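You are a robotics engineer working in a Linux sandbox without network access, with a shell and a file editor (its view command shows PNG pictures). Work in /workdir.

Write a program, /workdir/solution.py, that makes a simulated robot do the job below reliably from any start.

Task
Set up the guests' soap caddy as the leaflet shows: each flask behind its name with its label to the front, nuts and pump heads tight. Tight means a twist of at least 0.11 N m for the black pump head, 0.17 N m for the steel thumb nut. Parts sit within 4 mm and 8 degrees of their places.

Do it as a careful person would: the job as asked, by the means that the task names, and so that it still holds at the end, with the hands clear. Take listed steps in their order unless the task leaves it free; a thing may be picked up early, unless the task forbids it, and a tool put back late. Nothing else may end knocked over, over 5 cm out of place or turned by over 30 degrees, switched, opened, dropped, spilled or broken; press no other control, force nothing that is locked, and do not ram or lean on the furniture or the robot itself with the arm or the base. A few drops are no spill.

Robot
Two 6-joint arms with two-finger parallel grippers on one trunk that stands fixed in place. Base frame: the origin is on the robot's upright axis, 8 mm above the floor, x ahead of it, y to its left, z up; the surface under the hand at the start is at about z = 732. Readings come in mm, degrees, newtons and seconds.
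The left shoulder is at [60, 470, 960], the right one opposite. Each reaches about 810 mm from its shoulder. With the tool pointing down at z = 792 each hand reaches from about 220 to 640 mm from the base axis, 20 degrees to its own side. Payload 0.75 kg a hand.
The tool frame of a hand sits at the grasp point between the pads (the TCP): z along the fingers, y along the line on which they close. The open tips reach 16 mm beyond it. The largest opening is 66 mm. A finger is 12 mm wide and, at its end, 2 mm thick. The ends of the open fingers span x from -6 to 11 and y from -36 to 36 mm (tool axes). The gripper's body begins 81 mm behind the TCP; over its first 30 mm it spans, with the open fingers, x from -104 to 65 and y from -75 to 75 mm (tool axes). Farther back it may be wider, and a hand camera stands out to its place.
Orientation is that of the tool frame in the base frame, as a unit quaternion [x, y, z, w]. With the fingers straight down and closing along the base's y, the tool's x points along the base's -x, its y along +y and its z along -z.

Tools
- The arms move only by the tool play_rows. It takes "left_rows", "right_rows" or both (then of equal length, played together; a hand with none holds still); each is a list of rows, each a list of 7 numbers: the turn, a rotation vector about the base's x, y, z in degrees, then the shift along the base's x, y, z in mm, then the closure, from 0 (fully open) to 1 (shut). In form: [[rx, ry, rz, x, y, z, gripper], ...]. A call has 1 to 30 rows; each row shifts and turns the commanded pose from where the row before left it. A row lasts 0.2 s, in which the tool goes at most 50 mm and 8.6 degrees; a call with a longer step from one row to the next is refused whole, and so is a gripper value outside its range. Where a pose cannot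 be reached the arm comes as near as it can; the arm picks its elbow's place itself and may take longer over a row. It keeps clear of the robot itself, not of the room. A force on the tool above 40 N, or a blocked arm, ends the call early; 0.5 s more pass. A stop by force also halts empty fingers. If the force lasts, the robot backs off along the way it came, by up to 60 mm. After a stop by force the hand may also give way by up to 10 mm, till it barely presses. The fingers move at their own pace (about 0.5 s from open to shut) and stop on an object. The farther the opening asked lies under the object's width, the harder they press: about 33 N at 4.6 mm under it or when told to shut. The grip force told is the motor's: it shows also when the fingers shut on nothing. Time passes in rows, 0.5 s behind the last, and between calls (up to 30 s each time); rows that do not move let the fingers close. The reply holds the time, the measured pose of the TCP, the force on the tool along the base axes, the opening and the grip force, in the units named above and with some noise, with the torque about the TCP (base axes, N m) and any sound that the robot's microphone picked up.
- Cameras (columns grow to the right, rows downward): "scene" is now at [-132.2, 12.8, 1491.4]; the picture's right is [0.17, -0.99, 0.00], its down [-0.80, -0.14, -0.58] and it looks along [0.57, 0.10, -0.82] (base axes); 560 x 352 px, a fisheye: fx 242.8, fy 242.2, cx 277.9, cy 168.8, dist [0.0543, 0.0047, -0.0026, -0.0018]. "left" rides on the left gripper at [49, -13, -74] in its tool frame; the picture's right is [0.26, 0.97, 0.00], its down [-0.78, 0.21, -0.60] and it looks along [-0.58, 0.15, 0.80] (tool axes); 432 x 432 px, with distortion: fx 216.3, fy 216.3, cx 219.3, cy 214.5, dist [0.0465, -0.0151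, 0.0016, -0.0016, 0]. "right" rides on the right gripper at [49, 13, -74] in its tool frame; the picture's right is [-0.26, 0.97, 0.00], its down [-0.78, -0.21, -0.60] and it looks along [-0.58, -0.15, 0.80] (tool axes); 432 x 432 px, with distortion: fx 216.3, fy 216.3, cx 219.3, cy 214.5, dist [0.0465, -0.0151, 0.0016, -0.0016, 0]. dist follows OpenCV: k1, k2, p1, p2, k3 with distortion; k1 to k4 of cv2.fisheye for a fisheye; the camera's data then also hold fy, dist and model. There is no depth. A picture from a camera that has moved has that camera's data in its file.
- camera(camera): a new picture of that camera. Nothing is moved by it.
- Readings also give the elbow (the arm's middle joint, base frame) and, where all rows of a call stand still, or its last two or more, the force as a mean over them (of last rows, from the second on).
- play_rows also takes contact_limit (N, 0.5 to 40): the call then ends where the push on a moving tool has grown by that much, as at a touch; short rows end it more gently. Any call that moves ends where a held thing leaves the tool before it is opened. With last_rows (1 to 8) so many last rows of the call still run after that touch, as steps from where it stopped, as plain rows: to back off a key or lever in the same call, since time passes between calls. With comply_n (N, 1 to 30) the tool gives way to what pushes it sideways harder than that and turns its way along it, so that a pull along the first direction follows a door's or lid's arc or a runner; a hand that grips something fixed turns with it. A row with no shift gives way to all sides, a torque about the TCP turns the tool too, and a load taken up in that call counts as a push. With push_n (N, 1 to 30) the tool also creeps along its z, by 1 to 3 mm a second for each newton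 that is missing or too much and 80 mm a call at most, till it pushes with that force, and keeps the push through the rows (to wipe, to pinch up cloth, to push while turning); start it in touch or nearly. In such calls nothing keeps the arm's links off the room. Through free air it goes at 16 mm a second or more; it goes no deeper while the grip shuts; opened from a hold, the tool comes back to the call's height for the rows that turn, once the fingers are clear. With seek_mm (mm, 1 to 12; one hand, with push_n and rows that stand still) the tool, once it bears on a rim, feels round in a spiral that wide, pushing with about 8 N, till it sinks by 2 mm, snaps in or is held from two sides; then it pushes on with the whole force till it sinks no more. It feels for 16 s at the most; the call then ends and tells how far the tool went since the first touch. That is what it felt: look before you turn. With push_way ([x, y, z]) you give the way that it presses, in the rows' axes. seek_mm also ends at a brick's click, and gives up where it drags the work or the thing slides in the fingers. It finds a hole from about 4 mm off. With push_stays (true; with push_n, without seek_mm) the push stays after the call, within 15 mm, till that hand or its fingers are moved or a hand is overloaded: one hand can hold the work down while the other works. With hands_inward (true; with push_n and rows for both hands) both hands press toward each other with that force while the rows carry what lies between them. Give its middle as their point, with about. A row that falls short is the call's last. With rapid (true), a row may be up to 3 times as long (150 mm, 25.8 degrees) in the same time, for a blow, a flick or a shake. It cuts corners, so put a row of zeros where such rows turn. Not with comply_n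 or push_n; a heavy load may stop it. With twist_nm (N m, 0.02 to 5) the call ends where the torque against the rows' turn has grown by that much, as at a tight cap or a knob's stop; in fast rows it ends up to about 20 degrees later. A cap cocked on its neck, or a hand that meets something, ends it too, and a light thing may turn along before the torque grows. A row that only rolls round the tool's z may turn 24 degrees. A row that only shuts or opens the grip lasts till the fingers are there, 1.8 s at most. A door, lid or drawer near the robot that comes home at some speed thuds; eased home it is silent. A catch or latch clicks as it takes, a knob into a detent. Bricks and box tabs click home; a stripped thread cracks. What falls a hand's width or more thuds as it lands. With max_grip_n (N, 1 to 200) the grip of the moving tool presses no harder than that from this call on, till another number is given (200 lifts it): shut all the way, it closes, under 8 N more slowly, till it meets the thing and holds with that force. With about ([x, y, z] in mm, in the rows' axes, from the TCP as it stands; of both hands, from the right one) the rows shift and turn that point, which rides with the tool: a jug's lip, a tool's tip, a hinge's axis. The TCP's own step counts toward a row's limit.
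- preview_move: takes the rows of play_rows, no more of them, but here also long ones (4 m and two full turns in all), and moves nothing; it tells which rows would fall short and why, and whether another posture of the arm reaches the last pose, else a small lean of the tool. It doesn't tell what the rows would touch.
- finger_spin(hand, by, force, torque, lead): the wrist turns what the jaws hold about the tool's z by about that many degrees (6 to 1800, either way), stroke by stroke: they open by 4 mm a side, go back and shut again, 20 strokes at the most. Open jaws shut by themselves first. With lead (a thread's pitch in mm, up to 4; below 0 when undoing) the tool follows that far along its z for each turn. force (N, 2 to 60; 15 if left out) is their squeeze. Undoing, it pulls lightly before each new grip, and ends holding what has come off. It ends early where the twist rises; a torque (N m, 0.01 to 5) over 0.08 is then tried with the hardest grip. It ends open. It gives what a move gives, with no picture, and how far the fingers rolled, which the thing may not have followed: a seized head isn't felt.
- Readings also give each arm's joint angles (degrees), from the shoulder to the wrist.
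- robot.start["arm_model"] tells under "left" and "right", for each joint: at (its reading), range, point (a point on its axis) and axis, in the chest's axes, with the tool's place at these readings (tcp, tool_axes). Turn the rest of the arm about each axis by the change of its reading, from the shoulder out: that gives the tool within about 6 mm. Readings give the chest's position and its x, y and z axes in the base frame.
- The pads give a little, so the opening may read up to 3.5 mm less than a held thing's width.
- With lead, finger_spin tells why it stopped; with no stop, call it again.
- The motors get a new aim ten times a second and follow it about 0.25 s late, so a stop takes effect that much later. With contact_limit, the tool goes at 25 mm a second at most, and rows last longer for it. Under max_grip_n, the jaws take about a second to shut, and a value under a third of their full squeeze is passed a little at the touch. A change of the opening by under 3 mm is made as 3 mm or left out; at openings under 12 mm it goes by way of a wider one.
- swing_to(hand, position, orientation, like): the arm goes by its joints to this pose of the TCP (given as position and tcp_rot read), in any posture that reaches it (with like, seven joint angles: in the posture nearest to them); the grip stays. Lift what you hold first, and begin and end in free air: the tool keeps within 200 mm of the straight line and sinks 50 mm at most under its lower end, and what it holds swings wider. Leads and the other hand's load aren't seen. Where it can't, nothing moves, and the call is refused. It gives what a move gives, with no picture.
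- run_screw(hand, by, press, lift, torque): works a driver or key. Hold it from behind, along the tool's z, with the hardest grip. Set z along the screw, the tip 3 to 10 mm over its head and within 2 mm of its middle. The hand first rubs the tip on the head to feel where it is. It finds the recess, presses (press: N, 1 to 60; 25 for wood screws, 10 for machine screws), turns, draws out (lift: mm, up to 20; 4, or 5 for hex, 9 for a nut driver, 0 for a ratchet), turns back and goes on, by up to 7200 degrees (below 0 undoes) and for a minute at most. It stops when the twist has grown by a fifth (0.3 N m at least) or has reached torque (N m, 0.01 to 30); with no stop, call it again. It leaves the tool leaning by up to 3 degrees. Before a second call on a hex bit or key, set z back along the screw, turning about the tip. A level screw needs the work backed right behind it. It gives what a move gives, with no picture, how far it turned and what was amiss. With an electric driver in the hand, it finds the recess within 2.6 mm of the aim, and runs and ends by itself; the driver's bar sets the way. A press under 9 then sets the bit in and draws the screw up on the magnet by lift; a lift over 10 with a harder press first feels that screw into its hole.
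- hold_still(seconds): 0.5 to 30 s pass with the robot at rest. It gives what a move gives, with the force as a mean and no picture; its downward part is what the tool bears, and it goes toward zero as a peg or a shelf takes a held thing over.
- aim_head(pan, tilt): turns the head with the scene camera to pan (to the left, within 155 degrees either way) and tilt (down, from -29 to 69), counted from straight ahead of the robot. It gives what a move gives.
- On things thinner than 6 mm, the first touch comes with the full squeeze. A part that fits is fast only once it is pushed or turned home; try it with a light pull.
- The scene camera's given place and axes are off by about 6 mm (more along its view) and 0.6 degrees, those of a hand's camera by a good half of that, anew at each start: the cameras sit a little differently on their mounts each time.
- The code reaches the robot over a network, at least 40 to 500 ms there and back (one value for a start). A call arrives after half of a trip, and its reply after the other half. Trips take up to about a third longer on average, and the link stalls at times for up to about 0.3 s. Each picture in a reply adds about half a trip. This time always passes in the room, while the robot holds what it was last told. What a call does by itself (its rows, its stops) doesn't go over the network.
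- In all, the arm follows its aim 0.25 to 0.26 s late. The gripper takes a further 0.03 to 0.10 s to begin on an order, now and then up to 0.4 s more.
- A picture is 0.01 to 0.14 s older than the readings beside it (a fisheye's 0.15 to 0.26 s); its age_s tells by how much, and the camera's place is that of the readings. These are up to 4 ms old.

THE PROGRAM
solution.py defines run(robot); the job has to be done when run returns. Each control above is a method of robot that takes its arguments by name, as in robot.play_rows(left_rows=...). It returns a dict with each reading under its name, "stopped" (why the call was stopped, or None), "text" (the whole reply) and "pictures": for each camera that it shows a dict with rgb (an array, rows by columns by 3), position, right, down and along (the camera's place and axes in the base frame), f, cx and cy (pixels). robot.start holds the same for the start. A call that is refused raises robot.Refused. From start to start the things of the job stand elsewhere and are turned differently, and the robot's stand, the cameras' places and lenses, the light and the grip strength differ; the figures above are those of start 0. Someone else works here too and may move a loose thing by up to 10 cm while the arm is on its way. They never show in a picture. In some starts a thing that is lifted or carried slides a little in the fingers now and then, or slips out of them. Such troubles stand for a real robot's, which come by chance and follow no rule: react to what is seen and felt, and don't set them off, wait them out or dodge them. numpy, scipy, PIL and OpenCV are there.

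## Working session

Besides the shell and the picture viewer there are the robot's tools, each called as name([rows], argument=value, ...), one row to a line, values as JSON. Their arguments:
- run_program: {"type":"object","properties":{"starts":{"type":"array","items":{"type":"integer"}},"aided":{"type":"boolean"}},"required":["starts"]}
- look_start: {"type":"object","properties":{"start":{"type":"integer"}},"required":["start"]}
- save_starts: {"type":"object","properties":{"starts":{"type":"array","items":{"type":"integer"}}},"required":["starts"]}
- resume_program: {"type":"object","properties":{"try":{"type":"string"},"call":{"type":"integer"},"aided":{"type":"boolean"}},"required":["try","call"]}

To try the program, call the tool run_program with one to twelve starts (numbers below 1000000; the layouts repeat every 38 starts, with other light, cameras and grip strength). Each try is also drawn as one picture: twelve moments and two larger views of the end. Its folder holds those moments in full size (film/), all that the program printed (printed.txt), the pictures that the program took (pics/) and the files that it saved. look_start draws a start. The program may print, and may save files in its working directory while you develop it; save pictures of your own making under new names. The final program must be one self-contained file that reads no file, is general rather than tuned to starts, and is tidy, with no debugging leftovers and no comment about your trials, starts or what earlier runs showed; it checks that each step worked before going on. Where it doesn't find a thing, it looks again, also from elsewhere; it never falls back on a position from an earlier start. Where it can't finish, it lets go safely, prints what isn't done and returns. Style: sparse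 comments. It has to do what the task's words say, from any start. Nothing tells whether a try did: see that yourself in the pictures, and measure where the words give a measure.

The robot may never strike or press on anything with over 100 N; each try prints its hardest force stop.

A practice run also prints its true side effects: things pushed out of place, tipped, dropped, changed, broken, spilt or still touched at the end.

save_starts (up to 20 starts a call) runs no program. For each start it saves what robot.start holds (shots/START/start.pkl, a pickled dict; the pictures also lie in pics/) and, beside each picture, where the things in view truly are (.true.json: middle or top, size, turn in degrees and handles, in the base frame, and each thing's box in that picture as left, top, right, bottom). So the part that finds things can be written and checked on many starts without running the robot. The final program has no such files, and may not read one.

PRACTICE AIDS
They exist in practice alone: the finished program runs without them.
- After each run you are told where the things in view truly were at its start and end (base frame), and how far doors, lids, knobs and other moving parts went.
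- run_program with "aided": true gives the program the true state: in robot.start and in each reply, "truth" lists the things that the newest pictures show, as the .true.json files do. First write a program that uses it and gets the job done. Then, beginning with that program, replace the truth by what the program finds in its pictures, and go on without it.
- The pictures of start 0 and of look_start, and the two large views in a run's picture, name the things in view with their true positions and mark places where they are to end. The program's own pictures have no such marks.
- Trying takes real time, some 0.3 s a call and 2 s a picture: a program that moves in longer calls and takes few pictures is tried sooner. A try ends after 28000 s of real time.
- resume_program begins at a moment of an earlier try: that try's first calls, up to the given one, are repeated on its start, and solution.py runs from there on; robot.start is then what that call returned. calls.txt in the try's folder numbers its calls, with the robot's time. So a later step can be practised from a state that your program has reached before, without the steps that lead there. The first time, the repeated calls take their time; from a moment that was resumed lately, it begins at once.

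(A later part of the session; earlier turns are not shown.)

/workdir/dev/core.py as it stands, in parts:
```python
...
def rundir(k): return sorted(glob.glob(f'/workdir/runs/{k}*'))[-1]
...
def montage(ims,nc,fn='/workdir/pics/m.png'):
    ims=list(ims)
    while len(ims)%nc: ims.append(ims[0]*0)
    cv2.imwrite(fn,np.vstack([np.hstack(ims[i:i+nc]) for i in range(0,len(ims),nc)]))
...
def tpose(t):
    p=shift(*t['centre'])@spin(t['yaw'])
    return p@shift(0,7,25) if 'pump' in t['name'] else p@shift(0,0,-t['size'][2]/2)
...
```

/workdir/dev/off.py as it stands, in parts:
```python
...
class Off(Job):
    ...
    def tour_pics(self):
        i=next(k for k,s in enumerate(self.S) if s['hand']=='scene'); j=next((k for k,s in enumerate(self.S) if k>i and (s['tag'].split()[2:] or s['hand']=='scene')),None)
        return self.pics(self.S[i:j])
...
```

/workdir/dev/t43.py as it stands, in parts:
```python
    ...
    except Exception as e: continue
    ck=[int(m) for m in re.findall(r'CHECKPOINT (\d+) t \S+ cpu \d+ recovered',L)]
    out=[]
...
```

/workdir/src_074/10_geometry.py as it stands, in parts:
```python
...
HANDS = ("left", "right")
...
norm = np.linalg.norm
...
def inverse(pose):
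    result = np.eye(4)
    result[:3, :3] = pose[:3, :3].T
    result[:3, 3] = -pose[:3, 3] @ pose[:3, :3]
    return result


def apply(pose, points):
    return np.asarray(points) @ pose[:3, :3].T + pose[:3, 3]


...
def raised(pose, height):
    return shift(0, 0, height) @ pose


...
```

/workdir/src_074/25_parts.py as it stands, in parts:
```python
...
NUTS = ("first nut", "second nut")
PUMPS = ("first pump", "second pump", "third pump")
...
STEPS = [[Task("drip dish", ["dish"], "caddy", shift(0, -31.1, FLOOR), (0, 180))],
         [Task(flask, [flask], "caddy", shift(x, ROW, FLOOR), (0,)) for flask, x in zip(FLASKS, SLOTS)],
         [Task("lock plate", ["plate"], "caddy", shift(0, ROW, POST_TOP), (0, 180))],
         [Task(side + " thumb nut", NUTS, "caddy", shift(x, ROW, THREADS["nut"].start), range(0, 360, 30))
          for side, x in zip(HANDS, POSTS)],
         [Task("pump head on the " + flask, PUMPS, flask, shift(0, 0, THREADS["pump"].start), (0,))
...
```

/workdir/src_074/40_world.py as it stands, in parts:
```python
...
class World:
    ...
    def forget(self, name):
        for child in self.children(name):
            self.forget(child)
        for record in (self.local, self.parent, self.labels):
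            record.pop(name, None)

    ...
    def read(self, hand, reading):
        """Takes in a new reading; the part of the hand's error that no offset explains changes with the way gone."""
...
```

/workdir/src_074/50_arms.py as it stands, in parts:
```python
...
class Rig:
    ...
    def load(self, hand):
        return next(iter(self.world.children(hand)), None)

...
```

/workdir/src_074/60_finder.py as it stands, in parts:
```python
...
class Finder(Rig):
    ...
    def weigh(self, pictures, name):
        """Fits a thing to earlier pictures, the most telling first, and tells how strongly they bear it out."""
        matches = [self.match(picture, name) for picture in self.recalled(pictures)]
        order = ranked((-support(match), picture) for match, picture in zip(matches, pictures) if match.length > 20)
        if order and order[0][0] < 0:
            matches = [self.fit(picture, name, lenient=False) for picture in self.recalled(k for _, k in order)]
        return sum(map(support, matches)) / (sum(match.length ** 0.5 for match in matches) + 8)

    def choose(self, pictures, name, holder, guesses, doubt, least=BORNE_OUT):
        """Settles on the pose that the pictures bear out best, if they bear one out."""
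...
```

run_program(starts=[1000,1001,1002,1003,1004,1005,1006,1007,1008,1009,1010,1011])

```text
start 1000: the program ran to its end; ended at 3863 s after 2109 calls; force stops 0; side effects: none; picture: runs/074_start1000/film.png
truly, at the start (base frame, mm): black bottle caddy middle [481.0, -55.0, 812.0], turned -87.0 degrees; steel drip dish middle [353.0, 164.0, 746.0], turned 14.0 degrees; teal shampoo flask middle [443.0, 256.0, 810.0], turned -71.0 degrees; pink conditioner flask middle [419.0, 353.0, 810.0], turned 83.0 degrees; orange shower gel flask middle [490.0, 171.0, 810.0], turned -85.0 degrees; silver lock plate middle [296.0, -131.0, 756.0], turned -70.0 degrees; steel thumb nut middle [459.0, -258.0, 746.0], turned -80.0 degrees; steel thumb nut middle [398.0, -349.0, 746.0], turned -68.0 degrees; black pump head middle [548.0, -266.0, 828.0], turned -92.0 degrees; black pump head middle [546.0, -328.0, 828.0], turned -92.0 degrees; black pump head middle [545.0, -390.0, 828.0], turned -92.0 degrees; grey plate rest middle [296.0, -131.0, 746.0], turned -70.0 degrees
truly, at the end (base frame, mm): black bottle caddy middle [487.0, -60.0, 812.0], turned -92.0 degrees; steel drip dish middle [455.0, -60.0, 756.0], turned 88.0 degrees; teal shampoo flask middle [514.0, 1.0, 820.0], turned -94.0 degrees; pink conditioner flask middle [511.0, -62.0, 820.0], turned -94.0 degrees; orange shower gel flask middle [509.0, -123.0, 820.0], turned -94.0 degrees; silver lock plate middle [511.0, -62.0, 873.0], turned 88.0 degrees; black pump head middle [507.0, 2.0, 852.0], turned -99.0 degrees; black pump head middle [504.0, -61.0, 852.0], turned -95.0 degrees; black pump head middle [502.0, -123.0, 852.0], turned -93.0 degrees; grey drying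 stand middle [554.0, -327.0, 796.0], turned -92.0 degrees; grey plate rest middle [295.0, -131.0, 746.0], turned -70.0 degrees
Setback at the drip dish: the dish has been moved along its length
Setback at the left thumb nut: stopped in row 1 (left hand): the held thing left the tool; the commanded pose is now the measured one
Setback at the left thumb nut: stopped in row 3 (left hand): the held thing left the tool; the commanded pose is now the measured one
Setback at the left thumb nut: stopped in row 1 (left hand): the held thing left the tool; the commanded pose is now the measured one
Setback at the pump head on the teal flask: the third pump has slid too far in the fingers
Setback at the pump head on the pink flask: the tube of the second pump does not enter the neck
The caddy is set up.

start 1001: the program ran to its end; ended at 2536 s after 1376 calls; force stops 0; side effects: none; picture: runs/074_start1001/film.png
truly, at the start (base frame, mm): black bottle caddy middle [399.0, 27.0, 810.0], turned -78.0 degrees; steel drip dish middle [256.0, 316.0, 744.0], turned 53.0 degrees; teal shampoo flask middle [496.0, 320.0, 808.0], turned -84.0 degrees; pink conditioner flask middle [378.0, 357.0, 808.0], turned -107.0 degrees; orange shower gel flask middle [488.0, 243.0, 808.0], turned -109.0 degrees; silver lock plate middle [217.0, 39.0, 754.0], turned -89.0 degrees; steel thumb nut middle [388.0, -282.0, 745.0], turned 7.0 degrees; steel thumb nut middle [297.0, -264.0, 745.0], turned -62.0 degrees; black pump head middle [533.0, -207.0, 826.0], turned -115.0 degrees; black pump head middle [507.0, -263.0, 826.0], turned -115.0 degrees; black pump head middle [480.0, -320.0, 826.0], turned -115.0 degrees; grey plate rest middle [217.0, 39.0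, 744.0], turned -89.0 degrees; grey drying stand middle [513.0, -266.0, 794.0], turned -115.0 degrees; soap caddy leaflet middle [665.0, 262.0, 870.0], turned -103.0 degrees
truly, at the end (base frame, mm): black bottle caddy middle [402.0, 25.0, 810.0], turned -82.0 degrees; steel drip dish middle [372.0, 22.0, 754.0], turned -82.0 degrees; teal shampoo flask middle [418.0, 90.0, 818.0], turned -83.0 degrees; pink conditioner flask middle [427.0, 29.0, 818.0], turned -83.0 degrees; orange shower gel flask middle [435.0, -33.0, 818.0], turned -83.0 degrees; silver lock plate middle [427.0, 29.0, 871.0], turned 98.0 degrees; steel thumb nut middle [411.0, 140.0, 882.0], turned -124.0 degrees; black pump head middle [411.0, 89.0, 850.0], turned -81.0 degrees; black pump head middle [420.0, 28.0, 850.0], turned -84.0 degrees; black pump head middle [428.0, -34.0, 850.0], turned -82.0 degrees; grey drying stand middle [513.0, -266.0, 794.0], turned -115.0 degrees
Setback at the pink flask: the pink flask did not come along
The caddy is set up.

start 1002: the program ran to its end; ended at 2233 s after 1239 calls; force stops 0; side effects: none; picture: runs/074_start1002/film.png
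truly, at the start (base frame, mm): black bottle caddy middle [460.0, 52.0, 820.0], turned -90.0 degrees; steel drip dish middle [347.0, 418.0, 754.0], turned -82.0 degrees; teal shampoo flask middle [453.0, 357.0, 818.0], turned -128.0 degrees; pink conditioner flask middle [481.0, 457.0, 818.0], turned 37.0 degrees; orange shower gel flask middle [536.0, 279.0, 818.0], turned -69.0 degrees; silver lock plate middle [306.0, 151.0, 764.0], turned -78.0 degrees; steel thumb nut middle [355.0, -88.0, 754.0], turned -80.0 degrees; steel thumb nut middle [384.0, -241.0, 754.0], turned -113.0 degrees; black pump head middle [577.0, -166.0, 836.0], turned -102.0 degrees; black pump head middle [564.0, -227.0, 836.0], turned -102.0 degrees; black pump head middle [550.0, -287.0, 836.0], turned -102.0 degrees; grey plate rest middle [306.0, 151.0, 754.0], turned -78.0 degrees; grey drying stand middle [571.0, -228.0, 804.0], turned -102.0 degrees; soap caddy leaflet middle [690.0, 220.0, 879.0], turned -88.0 degrees
truly, at the end (base frame, mm): black bottle caddy middle [461.0, 50.0, 820.0], turned -90.0 degrees; steel drip dish middle [431.0, 49.0, 764.0], turned -90.0 degrees; teal shampoo flask middle [486.0, 112.0, 828.0], turned -92.0 degrees; pink conditioner flask middle [486.0, 50.0, 828.0], turned -93.0 degrees; orange shower gel flask middle [485.0, -12.0, 828.0], turned -92.0 degrees; silver lock plate middle [485.0, 51.0, 881.0], turned 90.0 degrees; black pump head middle [479.0, 112.0, 860.0], turned -92.0 degrees; black pump head middle [479.0, 50.0, 860.0], turned -94.0 degrees; black pump head middle [478.0, -12.0, 860.0], turned -90.0 degrees; grey plate rest middle [306.0, 152.0, 754.0], turned -78.0 degrees
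The caddy is set up.

start 1003: the program ran to its end; ended at 2462 s after 1284 calls; force stops 0; side effects: none; picture: runs/074_start1003/film.png
truly, at the start (base frame, mm): black bottle caddy middle [496.0, 20.0, 806.0], turned -70.0 degrees; steel drip dish middle [466.0, 383.0, 740.0], turned 168.0 degrees; teal shampoo flask middle [615.0, 292.0, 804.0], turned -101.0 degrees; pink conditioner flask middle [537.0, 494.0, 804.0], turned -164.0 degrees; orange shower gel flask middle [427.0, 250.0, 804.0], turned -64.0 degrees; silver lock plate middle [342.0, -21.0, 750.0], turned -81.0 degrees; steel thumb nut middle [462.0, -168.0, 741.0], turned 24.0 degrees; steel thumb nut middle [482.0, -215.0, 741.0], turned -12.0 degrees; black pump head middle [568.0, -254.0, 822.0], turned -47.0 degrees; black pump head middle [610.0, -299.0, 822.0], turned -47.0 degrees; black pump head middle [643.0, -356.0, 757.0], turned -172.0 degrees; grey plate rest middle [342.0, -21.0, 740.0], turned -81.0 degrees
truly, at the end (base frame, mm): black bottle caddy middle [496.0, 17.0, 806.0], turned -69.0 degrees; steel drip dish middle [469.0, 5.0, 750.0], turned -69.0 degrees; teal shampoo flask middle [497.0, 83.0, 814.0], turned -71.0 degrees; pink conditioner flask middle [520.0, 26.0, 814.0], turned -71.0 degrees; orange shower gel flask middle [542.0, -32.0, 814.0], turned -71.0 degrees; silver lock plate middle [520.0, 26.0, 867.0], turned -68.0 degrees; black pump head middle [490.0, 81.0, 846.0], turned -69.0 degrees; black pump head middle [513.0, 23.0, 846.0], turned -69.0 degrees; black pump head middle [535.0, -34.0, 846.0], turned -73.0 degrees
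Setback at the pump head on the teal flask: the tube of the second pump does not enter the neck
The caddy is set up.

start 1004: the program ran to its end; ended at 2735 s after 1324 calls; force stops 0; side effects: none; picture: runs/074_start1004/film.png
truly, at the start (base frame, mm): black bottle caddy middle [452.0, 12.0, 813.0], turned -87.0 degrees; steel drip dish middle [334.0, 401.0, 747.0], turned 129.0 degrees; teal shampoo flask middle [499.0, 326.0, 811.0], turned -98.0 degrees; pink conditioner flask middle [483.0, 426.0, 811.0], turned -92.0 degrees; orange shower gel flask middle [571.0, 107.0, 811.0], turned 81.0 degrees; silver lock plate middle [315.0, 47.0, 757.0], turned -87.0 degrees; steel thumb nut middle [299.0, -164.0, 748.0], turned -5.0 degrees; steel thumb nut middle [447.0, -300.0, 748.0], turned -142.0 degrees; black pump head middle [587.0, -154.0, 829.0], turned -89.0 degrees; black pump head middle [589.0, -216.0, 829.0], turned -89.0 degrees; black pump head middle [590.0, -278.0, 829.0], turned -89.0 degrees; grey plate rest middle [315.0, 47.0, 747.0], turned -87.0 degrees; grey drying stand middle [596.0, -216.0, 797.0], turned -89.0 degrees
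truly, at the end (base frame, mm): black bottle caddy middle [459.0, 9.0, 813.0], turned -89.0 degrees; steel drip dish middle [430.0, 7.0, 757.0], turned -89.0 degrees; teal shampoo flask middle [483.0, 72.0, 821.0], turned -90.0 degrees; pink conditioner flask middle [485.0, 9.0, 821.0], turned -90.0 degrees; orange shower gel flask middle [485.0, -53.0, 821.0], turned -91.0 degrees; silver lock plate middle [484.0, 11.0, 874.0], turned 91.0 degrees; black pump head middle [476.0, 72.0, 853.0], turned -93.0 degrees; black pump head middle [478.0, 9.0, 853.0], turned -91.0 degrees; black pump head middle [478.0, -53.0, 853.0], turned -89.0 degrees
The caddy is set up.

start 1005: the program ran to its end; ended at 2222 s after 1187 calls; force stops 0; side effects: none; picture: runs/074_start1005/film.png
truly, at the start (base frame, mm): black bottle caddy middle [370.0, -61.0, 812.0], turned -84.0 degrees; steel drip dish middle [293.0, 333.0, 746.0], turned 66.0 degrees; teal shampoo flask middle [396.0, 265.0, 810.0], turned -105.0 degrees; pink conditioner flask middle [454.0, 357.0, 810.0], turned 134.0 degrees; orange shower gel flask middle [476.0, 154.0, 810.0], turned -72.0 degrees; silver lock plate middle [224.0, -126.0, 756.0], turned -92.0 degrees; steel thumb nut middle [407.0, -250.0, 746.0], turned 24.0 degrees; black pump head middle [503.0, -247.0, 828.0], turned -94.0 degrees; black pump head middle [498.0, -309.0, 828.0], turned -94.0 degrees; black pump head middle [465.0, -376.0, 765.0], turned 114.0 degrees; grey drying stand middle [505.0, -309.0, 796.0], turned -94.0 degrees; grey plate rest middle [224.0, -126.0, 746.0], turned -92.0 degrees; soap caddy leaflet middle [639.0, 240.0, 871.0], turned -98.0 degrees
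truly, at the end (base frame, mm): black bottle caddy middle [374.0, -65.0, 812.0], turned -85.0 degrees; steel drip dish middle [343.0, -69.0, 756.0], turned 95.0 degrees; teal shampoo flask middle [393.0, -1.0, 820.0], turned -86.0 degrees; pink conditioner flask middle [399.0, -63.0, 820.0], turned -86.0 degrees; orange shower gel flask middle [405.0, -124.0, 820.0], turned -87.0 degrees; silver lock plate middle [398.0, -64.0, 873.0], turned 95.0 degrees; steel thumb nut middle [409.0, -174.0, 883.0], turned 175.0 degrees; black pump head middle [386.0, -1.0, 852.0], turned -87.0 degrees; black pump head middle [392.0, -63.0, 852.0], turned -85.0 degrees; black pump head middle [398.0, -124.0, 852.0], turned -90.0 degrees; grey drying stand middle [504.0, -309.0, 796.0], turned -94.0 degrees
The caddy is set up.

start 1006: the program ran to its end; ended at 2036 s after 918 calls; force stops 0; side effects: none; picture: runs/074_start1006/film.png
truly, at the start (base frame, mm): black bottle caddy middle [509.0, 11.0, 804.0], turned -81.0 degrees; steel drip dish middle [476.0, 426.0, 738.0], turned -103.0 degrees; teal shampoo flask middle [534.0, 330.0, 802.0], turned -128.0 degrees; pink conditioner flask middle [560.0, 439.0, 802.0], turned 145.0 degrees; orange shower gel flask middle [584.0, 181.0, 802.0], turned -97.0 degrees; silver lock plate middle [324.0, -25.0, 748.0], turned -122.0 degrees; steel thumb nut middle [461.0, -225.0, 738.0], turned -151.0 degrees; steel thumb nut middle [303.0, -229.0, 738.0], turned -91.0 degrees; black pump head middle [635.0, -236.0, 820.0], turned -106.0 degrees; black pump head middle [617.0, -295.0, 820.0], turned -106.0 degrees; black pump head middle [600.0, -355.0, 820.0], turned -106.0 degrees; grey plate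 rest middle [324.0, -25.0, 738.0], turned -122.0 degrees
truly, at the end (base frame, mm): black bottle caddy middle [511.0, 9.0, 804.0], turned -80.0 degrees; steel drip dish middle [482.0, 2.0, 748.0], turned -80.0 degrees; teal shampoo flask middle [525.0, 74.0, 812.0], turned -80.0 degrees; pink conditioner flask middle [536.0, 12.0, 812.0], turned -80.0 degrees; orange shower gel flask middle [545.0, -48.0, 812.0], turned -81.0 degrees; silver lock plate middle [535.0, 14.0, 865.0], turned -80.0 degrees; steel thumb nut middle [377.0, -118.0, 738.0], turned -127.0 degrees; steel thumb nut middle [303.0, -229.0, 738.0], turned -91.0 degrees; black pump head middle [635.0, -236.0, 820.0], turned -106.0 degrees; black pump head middle [617.0, -295.0, 820.0], turned -106.0 degrees; black pump head middle [600.0, -355.0, 820.0], turned -106.0 degrees
Setback at the drip dish: the dish does not sit right
Setback at the left thumb nut: the second nut did not come along
Setback at the left thumb nut: the second nut is not where it was
Setback at the right thumb nut: the second nut is not where it was
Setback at the right thumb nut: the second nut is not where it was
Setback at the left thumb nut: the second nut is not where it was
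Setback at the left thumb nut: the second nut is not where it was
Setback at the right thumb nut: the second nut is not where it was
Setback at the right thumb nut: the second nut is not where it was
Setback at the left thumb nut: the second nut is not where it was
Setback at the left thumb nut: the second nut is not where it was
Setback at the right thumb nut: the second nut is not where it was
Setback at the right thumb nut: the second nut is not where it was
Not done: left thumb nut, right thumb nut, pump head on the teal flask, pump head on the pink flask, pump head on the orange flask

start 1007: the program ran to its end; ended at 2295 s after 1323 calls; force stops 0; side effects: none; picture: runs/074_start1007/film.png
truly, at the start (base frame, mm): black bottle caddy middle [486.0, -56.0, 804.0], turned -108.0 degrees; steel drip dish middle [386.0, 318.0, 738.0], turned 47.0 degrees; teal shampoo flask middle [500.0, 287.0, 802.0], turned -143.0 degrees; pink conditioner flask middle [621.0, 280.0, 802.0], turned -104.0 degrees; orange shower gel flask middle [618.0, 118.0, 802.0], turned 41.0 degrees; silver lock plate middle [322.0, -14.0, 748.0], turned -101.0 degrees; steel thumb nut middle [338.0, -211.0, 739.0], turned -129.0 degrees; steel thumb nut middle [301.0, -349.0, 739.0], turned -67.0 degrees; black pump head middle [423.0, -268.0, 820.0], turned -102.0 degrees; black pump head middle [410.0, -329.0, 820.0], turned -102.0 degrees; black pump head middle [397.0, -389.0, 820.0], turned -102.0 degrees; grey plate rest middle [322.0, -14.0, 738.0], turned -101.0 degrees; grey drying stand middle [417.0, -330.0, 788.0], turned -102.0 degrees
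truly, at the end (base frame, mm): black bottle caddy middle [490.0, -54.0, 804.0], turned -111.0 degrees; steel drip dish middle [460.0, -43.0, 748.0], turned -111.0 degrees; teal shampoo flask middle [536.0, -5.0, 812.0], turned -113.0 degrees; pink conditioner flask middle [514.0, -63.0, 812.0], turned -113.0 degrees; orange shower gel flask middle [491.0, -121.0, 812.0], turned -112.0 degrees; silver lock plate middle [514.0, -64.0, 865.0], turned -111.0 degrees; black pump head middle [529.0, -2.0, 844.0], turned -111.0 degrees; black pump head middle [507.0, -60.0, 844.0], turned -115.0 degrees; black pump head middle [485.0, -118.0, 844.0], turned -113.0 degrees; grey drying stand middle [417.0, -330.0, 788.0], turned -102.0 degrees
The caddy is set up.

start 1008: the program ran to its end; ended at 2808 s after 1524 calls; force stops 0; side effects: none; picture: runs/074_start1008/film.png
truly, at the start (base frame, mm): black bottle caddy middle [481.0, 134.0, 823.0], turned -93.0 degrees; steel drip dish middle [592.0, 396.0, 757.0], turned -56.0 degrees; teal shampoo flask middle [358.0, 304.0, 821.0], turned -54.0 degrees; pink conditioner flask middle [480.0, 461.0, 821.0], turned -8.0 degrees; orange shower gel flask middle [458.0, 323.0, 821.0], turned 115.0 degrees; silver lock plate middle [312.0, 97.0, 767.0], turned -76.0 degrees; steel thumb nut middle [402.0, -111.0, 757.0], turned -134.0 degrees; steel thumb nut middle [405.0, -196.0, 757.0], turned -116.0 degrees; black pump head middle [553.0, -62.0, 839.0], turned -93.0 degrees; black pump head middle [551.0, -124.0, 839.0], turned -93.0 degrees; black pump head middle [548.0, -186.0, 839.0], turned -93.0 degrees; grey plate rest middle [312.0, 97.0, 757.0], turned -76.0 degrees; grey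 drying stand middle [558.0, -124.0, 807.0], turned -93.0 degrees
truly, at the end (base frame, mm): black bottle caddy middle [472.0, 128.0, 823.0], turned -96.0 degrees; steel drip dish middle [441.0, 132.0, 767.0], turned 84.0 degrees; teal shampoo flask middle [503.0, 186.0, 831.0], turned -96.0 degrees; pink conditioner flask middle [497.0, 125.0, 831.0], turned -97.0 degrees; orange shower gel flask middle [491.0, 63.0, 831.0], turned -98.0 degrees; silver lock plate middle [496.0, 124.0, 884.0], turned 84.0 degrees; steel thumb nut middle [485.0, 14.0, 894.0], turned 168.0 degrees; black pump head middle [496.0, 187.0, 863.0], turned -97.0 degrees; black pump head middle [490.0, 126.0, 863.0], turned -98.0 degrees; black pump head middle [484.0, 65.0, 863.0], turned -101.0 degrees
Setback at the right thumb nut: the hand does not get to the first nut
The caddy is set up.

start 1009: the program ran to its end; ended at 2389 s after 1322 calls; force stops 0; side effects: none; picture: runs/074_start1009/film.png
truly, at the start (base frame, mm): black bottle caddy middle [504.0, 8.0, 804.0], turned -113.0 degrees; steel drip dish middle [356.0, 431.0, 738.0], turned -55.0 degrees; teal shampoo flask middle [366.0, 284.0, 802.0], turned -98.0 degrees; pink conditioner flask middle [461.0, 360.0, 802.0], turned -89.0 degrees; orange shower gel flask middle [458.0, 188.0, 802.0], turned -40.0 degrees; silver lock plate middle [338.0, -10.0, 748.0], turned -79.0 degrees; steel thumb nut middle [459.0, -220.0, 739.0], turned -36.0 degrees; steel thumb nut middle [409.0, -321.0, 739.0], turned 97.0 degrees; black pump head middle [634.0, -206.0, 820.0], turned -108.0 degrees; black pump head middle [614.0, -265.0, 820.0], turned -108.0 degrees; black pump head middle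 [595.0, -324.0, 820.0], turned -108.0 degrees; grey plate rest middle [338.0, -10.0, 738.0], turned -79.0 degrees; grey drying stand middle [621.0, -267.0, 788.0], turned -108.0 degrees
truly, at the end (base frame, mm): black bottle caddy middle [506.0, 9.0, 804.0], turned -114.0 degrees; steel drip dish middle [477.0, 21.0, 748.0], turned 66.0 degrees; teal shampoo flask middle [554.0, 57.0, 812.0], turned -115.0 degrees; pink conditioner flask middle [529.0, -1.0, 812.0], turned -116.0 degrees; orange shower gel flask middle [504.0, -57.0, 812.0], turned -116.0 degrees; silver lock plate middle [527.0, -1.0, 865.0], turned -114.0 degrees; black pump head middle [547.0, 60.0, 844.0], turned -120.0 degrees; black pump head middle [522.0, 2.0, 844.0], turned -114.0 degrees; black pump head middle [497.0, -54.0, 844.0], turned -115.0 degrees
The caddy is set up.

start 1010: the program ran to its end; ended at 2563 s after 1466 calls; force stops 0; side effects: none; picture: runs/074_start1010/film.png
truly, at the start (base frame, mm): black bottle caddy middle [474.0, 100.0, 818.0], turned -92.0 degrees; steel drip dish middle [318.0, 257.0, 752.0], turned 154.0 degrees; teal shampoo flask middle [526.0, 355.0, 816.0], turned -67.0 degrees; pink conditioner flask middle [456.0, 461.0, 816.0], turned -114.0 degrees; orange shower gel flask middle [588.0, 166.0, 816.0], turned -92.0 degrees; silver lock plate middle [346.0, 45.0, 762.0], turned -99.0 degrees; steel thumb nut middle [272.0, -88.0, 753.0], turned -20.0 degrees; steel thumb nut middle [331.0, -148.0, 753.0], turned 110.0 degrees; black pump head middle [497.0, -150.0, 834.0], turned -95.0 degrees; black pump head middle [491.0, -211.0, 834.0], turned -95.0 degrees; black pump head middle [485.0, -273.0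, 834.0], turned -95.0 degrees; grey plate rest middle [346.0, 45.0, 752.0], turned -99.0 degrees; grey drying stand middle [498.0, -212.0, 802.0], turned -95.0 degrees
truly, at the end (base frame, mm): black bottle caddy middle [475.0, 97.0, 818.0], turned -96.0 degrees; steel drip dish middle [445.0, 101.0, 762.0], turned -96.0 degrees; teal shampoo flask middle [506.0, 155.0, 826.0], turned -95.0 degrees; pink conditioner flask middle [500.0, 94.0, 826.0], turned -97.0 degrees; orange shower gel flask middle [494.0, 32.0, 826.0], turned -97.0 degrees; silver lock plate middle [500.0, 94.0, 879.0], turned 85.0 degrees; steel thumb nut middle [489.0, -17.0, 890.0], turned 1.0 degrees; black pump head middle [499.0, 156.0, 858.0], turned -100.0 degrees; black pump head middle [493.0, 95.0, 858.0], turned -100.0 degrees; black pump head middle [487.0, 33.0, 858.0], turned -99.0 degrees; grey drying stand middle [499.0, -210.0, 802.0], turned -96.0 degrees
Setback at the pump head on the orange flask: the right hand cannot reach so far
The caddy is set up.

start 1011: the program ran to its end; ended at 2148 s after 1113 calls; force stops 0; side effects: none; picture: runs/074_start1011/film.png
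truly, at the start (base frame, mm): black bottle caddy middle [416.0, 55.0, 812.0], turned -78.0 degrees; steel drip dish middle [308.0, 379.0, 746.0], turned 113.0 degrees; teal shampoo flask middle [423.0, 427.0, 810.0], turned -72.0 degrees; pink conditioner flask middle [400.0, 542.0, 810.0], turned -52.0 degrees; orange shower gel flask middle [420.0, 273.0, 810.0], turned -110.0 degrees; silver lock plate middle [232.0, 103.0, 756.0], turned -80.0 degrees; steel thumb nut middle [232.0, -122.0, 747.0], turned -99.0 degrees; steel thumb nut middle [308.0, -91.0, 747.0], turned -44.0 degrees; black pump head middle [513.0, -153.0, 828.0], turned -74.0 degrees; black pump head middle [530.0, -213.0, 828.0], turned -74.0 degrees; black pump head middle [547.0, -272.0, 828.0], turned -74.0 degrees; grey drying stand middle [537.0, -211.0, 796.0], turned -74.0 degrees; grey plate rest middle [232.0, 103.0, 746.0], turned -80.0 degrees
truly, at the end (base frame, mm): black bottle caddy middle [419.0, 53.0, 812.0], turned -77.0 degrees; steel drip dish middle [391.0, 45.0, 756.0], turned -77.0 degrees; teal shampoo flask middle [429.0, 119.0, 820.0], turned -79.0 degrees; pink conditioner flask middle [444.0, 59.0, 820.0], turned -77.0 degrees; orange shower gel flask middle [458.0, -2.0, 820.0], turned -79.0 degrees; silver lock plate middle [444.0, 58.0, 873.0], turned 103.0 degrees; steel thumb nut middle [418.0, 167.0, 884.0], turned -135.0 degrees; black pump head middle [422.0, 118.0, 852.0], turned -80.0 degrees; black pump head middle [437.0, 57.0, 852.0], turned -75.0 degrees; black pump head middle [451.0, -3.0, 852.0], turned -77.0 degrees; soap caddy leaflet middle [609.0, 432.0, 872.0], turned -87.0 degrees
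The caddy is set up.
```

```bash
cd /workdir/runs/074_start1006; ls; ls film; ls pics | grep png | tr '\n' ' ' | cut -c1-3000; sed -n '1,3p' calls.txt | cut -c1-200; grep -n "stopped\|thud" calls.txt | head -20 | cut -c1-200
```

```text
calls.txt
film
film.png
pics
printed.txt
solution.py
00_0s.png
01_51s.png
02_167s.png
03_256s.png
04_411s.png
05_629s.png
06_900s.png
07_1067s.png
08_1312s.png
09_1547s.png
10_1904s.png
11_2036s.png
000_left.png 000_right.png 000_scene.png 008_left.png 009_right.png 012_scene.png 016_left.png 018_left.png 021_left.png 023_left.png 026_left.png 030_right.png 032_right.png 035_right.png 037_right.png 040_right.png 045_left.png 047_left.png 051_left.png 057_left.png 059_left.png 063_left.png 075_left.png 079_left.png 081_left.png 083_left.png 088_left.png 095_left.png 096_right.png 098_left.png 099_right.png 102_left.png 103_right.png 132_right.png 135_right.png 140_left.png 145_scene.png 148_left.png 150_left.png 152_left.png 155_left.png 157_left.png 160_right.png 162_right.png 165_right.png 167_right.png 169_right.png 173_right.png 176_right.png 181_left.png 184_left.png 186_left.png 188_left.png 198_left.png 203_left.png 204_right.png 207_left.png 208_right.png 210_left.png 211_right.png 226_left.png 227_right.png 231_left.png 232_right.png 236_left.png 239_left.png 241_left.png 243_left.png 247_left.png 250_left.png 252_left.png 266_left.png 270_left.png 273_left.png 275_left.png 281_left.png 286_left.png 287_right.png 290_left.png 291_right.png 292_left.png 293_right.png 308_left.png 309_right.png 313_left.png 314_right.png 318_left.png 321_left.png 325_left.png 330_left.png 336_left.png 337_right.png 338_left.png 342_left.png 343_right.png 346_left.png 347_right.png 357_left.png 358_right.png 363_left.png 364_right.png 369_left.png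 371_left.png 373_left.png 377_left.png 382_left.png 383_right.png 386_left.png 387_right.png 392_left.png 393_right.png 418_left.png 422_left.png 426_right.png 429_right.png 432_right.png 434_right.png 438_right.png 440_right.png 443_right.png 455_right.png 459_left.png 461_left.png 463_left.png 474_scene.png 477_left.png 479_left.png 481_left.png 483_left.png 485_left.png 488_right.png 490_right.png 492_right.png 494_right.png 496_right.png 500_right.png 504_left.png 507_left.png 511_right.png 516_left.png 520_scene.png 523_left.png 525_left.png 527_left.png 529_left.png 531_left.png 534_right.png 536_right.png 538_right.png 540_right.png 542_right.png 546_right.png 550_left.png 553_left.png 557_right.png 562_left.png 566_scene.png 569_left.png 571_left.png 573_left.png 575_left.png 577_left.png 580_right.png 582_right.png 584_right.png 586_right.png 588_right.png 592_right.png 596_left.png 599_left.png 603_right.png 607_right.png 611_scene.png 614_left.png 616_left.png 618_left.png 620_left.png 622_left.png 625_right.png 627_right.png 629_right.png 631_right.png 633_right.png 636_right.png 641_left.png 644_left.png 648_right.png 653_left.png 658_scene.png 661_left.png 663_left.png 665_left.png 667_left.png 669_left.png 672_right.png 674_right.png 676_right.png 678_right.png 680_right.png 683_right.png 688_left.png 691_left.png 695_right.png 699_left.png 703_scene.png 706_left.png 708_left.png 710_left.png 712_left.png 714_left.png 717_right.png 719_right.png 721_right.png 723_right.png 725_right.png 728_right.png 732_left.png 736_left.png 740_right.png 743_right.png 749_scene.png 752_left.png 754_left.png 75
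1 1.2 s play_rows
2 6.4 s play_rows
3 7.8 s play_rows
```

View /workdir/runs/074_start1006/film.png

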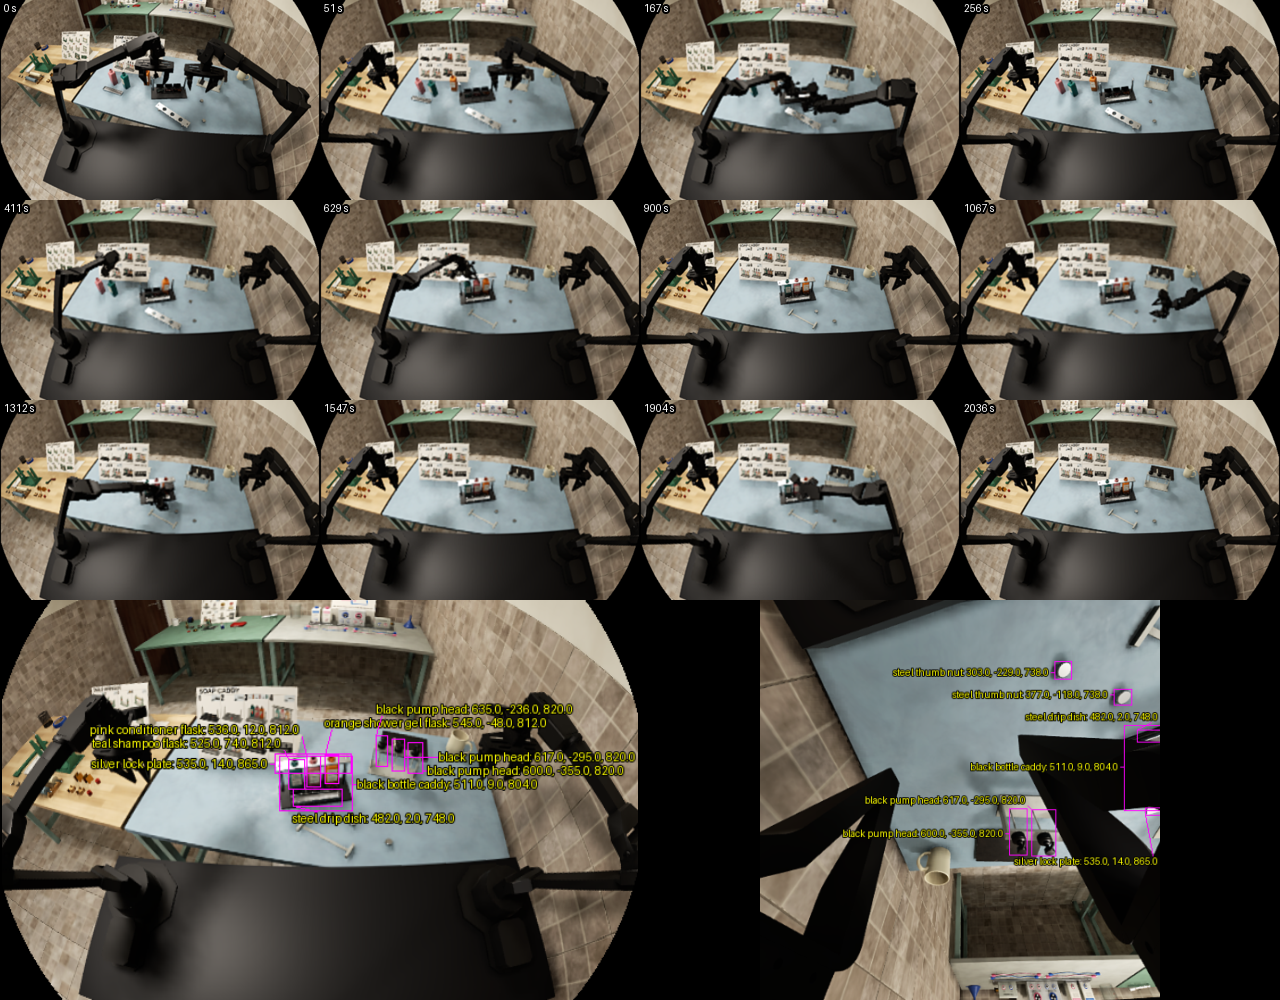

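```bash
cd /workdir/dev; cat > raw.py <<'EOF'
from core import *
d=rundir(sys.argv[1]); ims=[]; sz=int(sys.argv[3]) if len(sys.argv)>3 else 400
for n in eval(sys.argv[2]):
    f=glob.glob(f'{d}/pics/{n:03d}_*.png')[0]; im=cv2.imread(f); im=(255*(im/255.)**.6).astype(np.uint8)
    if 'scene' not in f: im=im[::-1,::-1]
    im=cv2.resize(im,(sz,sz)); cv2.putText(im,os.path.basename(f),(3,14),0,.45,(0,255,255),1); ims.append(im)
montage(ims,int(sys.argv[4]) if len(sys.argv)>4 else 4)
EOF
python3 raw.py 074_start1006 "[455,459,461,463,500,504,507,511,516,562,607,743]"; sed -n '463,474p' ../runs/074_start1006/calls.txt; cat ../runs/074_start1006/pics/516_left.json; ls ../runs/074_start1006/pics | grep -v png | head -3
```

```text
463 879.0 s play_rows
464 879.2 s camera
465 885.8 s play_rows
466 887.4 s play_rows
467 892.2 s play_rows
468 892.5 s camera
469 894.1 s play_rows
470 895.4 s play_rows
471 900.2 s play_rows
472 900.5 s camera
473 902.1 s play_rows
474 906.7 s play_rows
{"position": [465.1, 159.8, 1024.4], "right": [0.5911, 0.8066, 0.0074], "down": [0.5575, -0.4151, 0.719], "along": [0.583, -0.4209, -0.695], "f": 216.3, "cx": 219.3, "cy": 214.5, "fy": 216.3, "dist": [0.0465, -0.0151, 0.0016, -0.0016, 0], "model": "radial", "age_s": 0.05}000_left.json
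000_right.json
000_scene.json
```

View /workdir/pics/m.png

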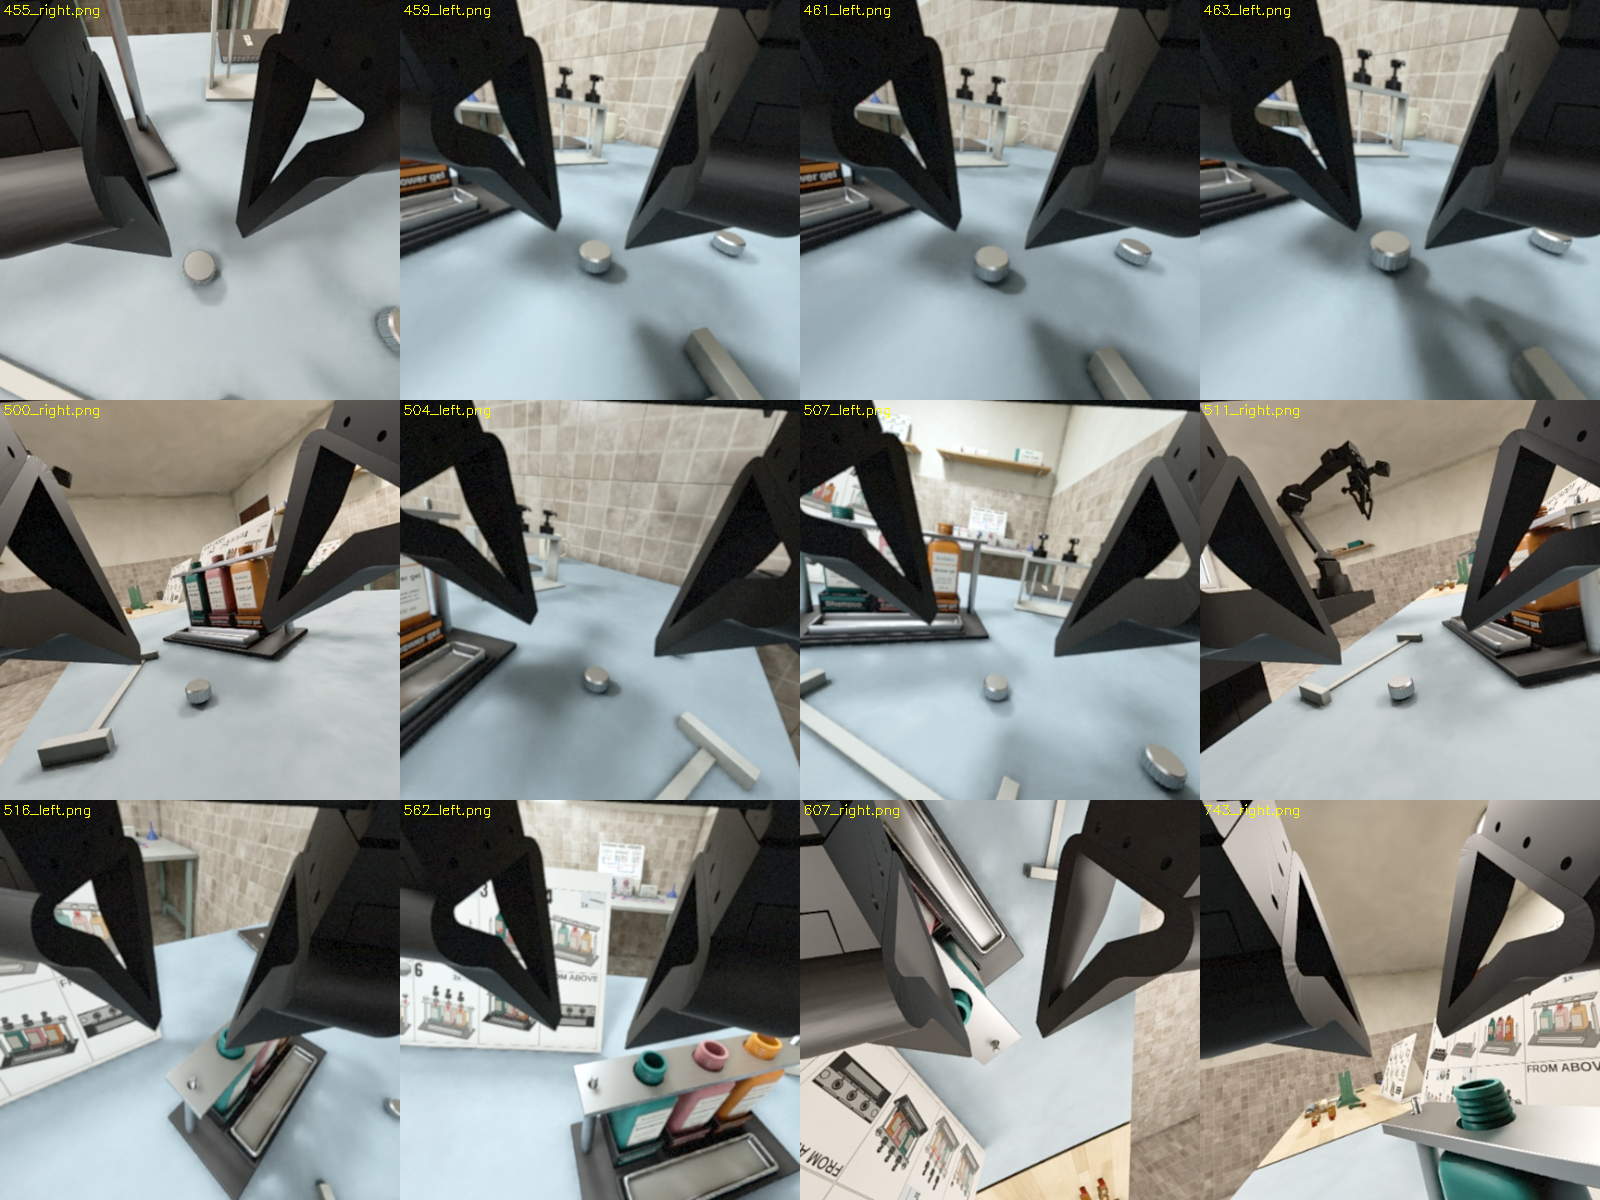

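```bash
cd /workdir/runs; grep -hoE "choose \w+ nut caddy \[[-0-9.]+" 06*/log.txt 07*/log.txt | sed 's/.*\[//' | sort -g | uniq -c | awk '{printf "%s:%s ",$2,$1}'; echo; grep -E "choose \w+ nut caddy .*True" 06*/log.txt 07*/log.txt | sed -E 's/ +/ /g' | cut -c1-150; grep -E "choose \w+ pump \w+ flask .*True" 06*/log.txt 07*/log.txt | sed -E 's/ +/ /g' | cut -c1-190 | head -20;  grep -E "choose (\w+ flask|plate) caddy .*True" 06*/log.txt 07*/log.txt | grep -v "plate caddy \[[^,]*,[^,]*,[^,]*," | sed -E 's/ +/ /g' | cut -c1-190 | head
```

```text
-0.17:2 -0.16:3 -0.15:1 -0.14:4 -0.13:5 -0.12:4 -0.11:8 -0.1:13 -0.09:11 -0.08:6 -0.07:16 -0.06:10 -0.05:18 -0.04:5 -0.03:5 -0.02:5 -0.01:9 -0.0:6 0.0:15 0.01:1 0.02:5 0.03:1 0.04:2 0.05:3 0.06:2 0.08:1 0.11:1 0.26:1 
063_start421/log.txt: choose second nut caddy [0.08, 0.23] True [503.4 49.7 863.2] 
067_start449/log.txt: choose first nut caddy [0.11, 0.14] True [459.9 184.3 880.6] e[-12.6 153.9 342.3 133.6]
071_start454/log.txt: choose first nut caddy [0.26, 0.27] True [496.4 -67.5 880.1] 
065_start429/log.txt: choose first pump orange flask [0.31, 0.21, 0.2, 0.16, 0.16, 0.28, 0.31, 0.29] True [504.4 58.9 877.2] e[15.4 3.5 8. 2.2]
071_start458/log.txt: choose first pump orange flask [0.09, 0.08, 0.06, 0.06, 0.09, 0.17, 0.3] True [463.5 82.2 893.2] e[-5.2 18.1 1. -2.8]
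```

```bash
cd /workdir/dev; cat > t45.py <<'EOF'
from off import *
import re
out=[]
for d in sorted(glob.glob('/workdir/runs/0[67]*'))[::-1]:
    if not os.path.exists(d+'/log.txt'): continue
    L=open(d+'/log.txt').read(); i=L.find('done lock plate')
    if i<0: continue
    cks=re.findall(r'CHECKPOINT (\d+) t \S+ cpu \d+ (recover\w*)',L[i:]); n=0
    for (a,ta),(b,tb) in zip(cks,cks[1:]):
        if ta=='recover' and tb=='recovered' and int(b)-int(a)>22 and n<2:
            n+=1
            try:
                j=Off(os.path.basename(d),int(a)); w=j.world
                for h in HANDS:
                    if j.load(h): w.forget(j.load(h))
                P=j.tour_pics()
                for k in PUMPS+('stand','leaflet'):
                    if k in w.local and k not in j.done.values(): j.weigh(P,k)
                C=[tpose(t) for t in j.T if 'bottle caddy' in t['name']][0]
                for k in NUTS: w.forget(k)
                for task in STEPS[3]:
                    on=any(norm(apply(inverse(C),t['centre'])-task.local[:3,3])<12 for t in j.T if 'nut' in t['name'])
                    r=[]
                    for G in ([task.local],[task.local,raised(task.local,-5)]):
                        j.scores=[]; j.choose(P,NUTS[0],'caddy',G,(1,1,2,1.5,1.5,3) if len(G)==1 else (.5,.5,2,1,1,2)); w.forget(NUTS[0]); r.append(round(100*max(v for v,_ in j.scores)))
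                    out.append((on,*r))
            except Exception as e: print(d,a,repr(e)[:80])
    if time.process_time()>400: break
for on in (True,False):
    for k in (1,2): print(on,k,sorted(o[k] for o in out if o[0]==on))
EOF
timeout 570 python3 t45.py 2>&1 | tail
```

```text
True 1 [10, 14, 16, 16, 18, 20, 20, 20, 21, 22, 22, 22, 22, 23, 23, 23, 23, 23, 23, 23, 24, 24, 24, 24, 24, 24, 24, 24, 24, 25, 25, 26, 26, 26, 26, 26, 26, 26, 26, 27, 27, 27, 28, 29, 29, 30, 30, 30]
True 2 [11, 15, 16, 17, 17, 18, 19, 20, 21, 21, 22, 22, 22, 22, 23, 23, 23, 23, 23, 23, 23, 24, 24, 24, 24, 24, 24, 24, 25, 25, 25, 25, 25, 25, 25, 25, 26, 26, 27, 27, 27, 27, 28, 29, 29, 30, 30, 30]
False 1 [-15, -13, -12, -11, -11, -10, -10, -9, -9, -9, -9, -9, -9, -8, -8, -8, -7, -7, -7, -7, -6, -6, -6, -6, -6, -6, -6, -6, -5, -5, -5, -5, -4, -4, -4, -4, -4, -2, -2, -1, -1, 0, 0, 6, 8, 9, 12, 15]
False 2 [-13, -12, -12, -12, -12, -11, -10, -10, -10, -10, -10, -10, -9, -9, -8, -8, -8, -7, -7, -7, -7, -7, -7, -6, -6, -6, -6, -6, -6, -5, -5, -5, -5, -4, -4, -4, -4, -3, -3, -2, -2, -2, -1, 0, 4, 5, 5, 11]
```

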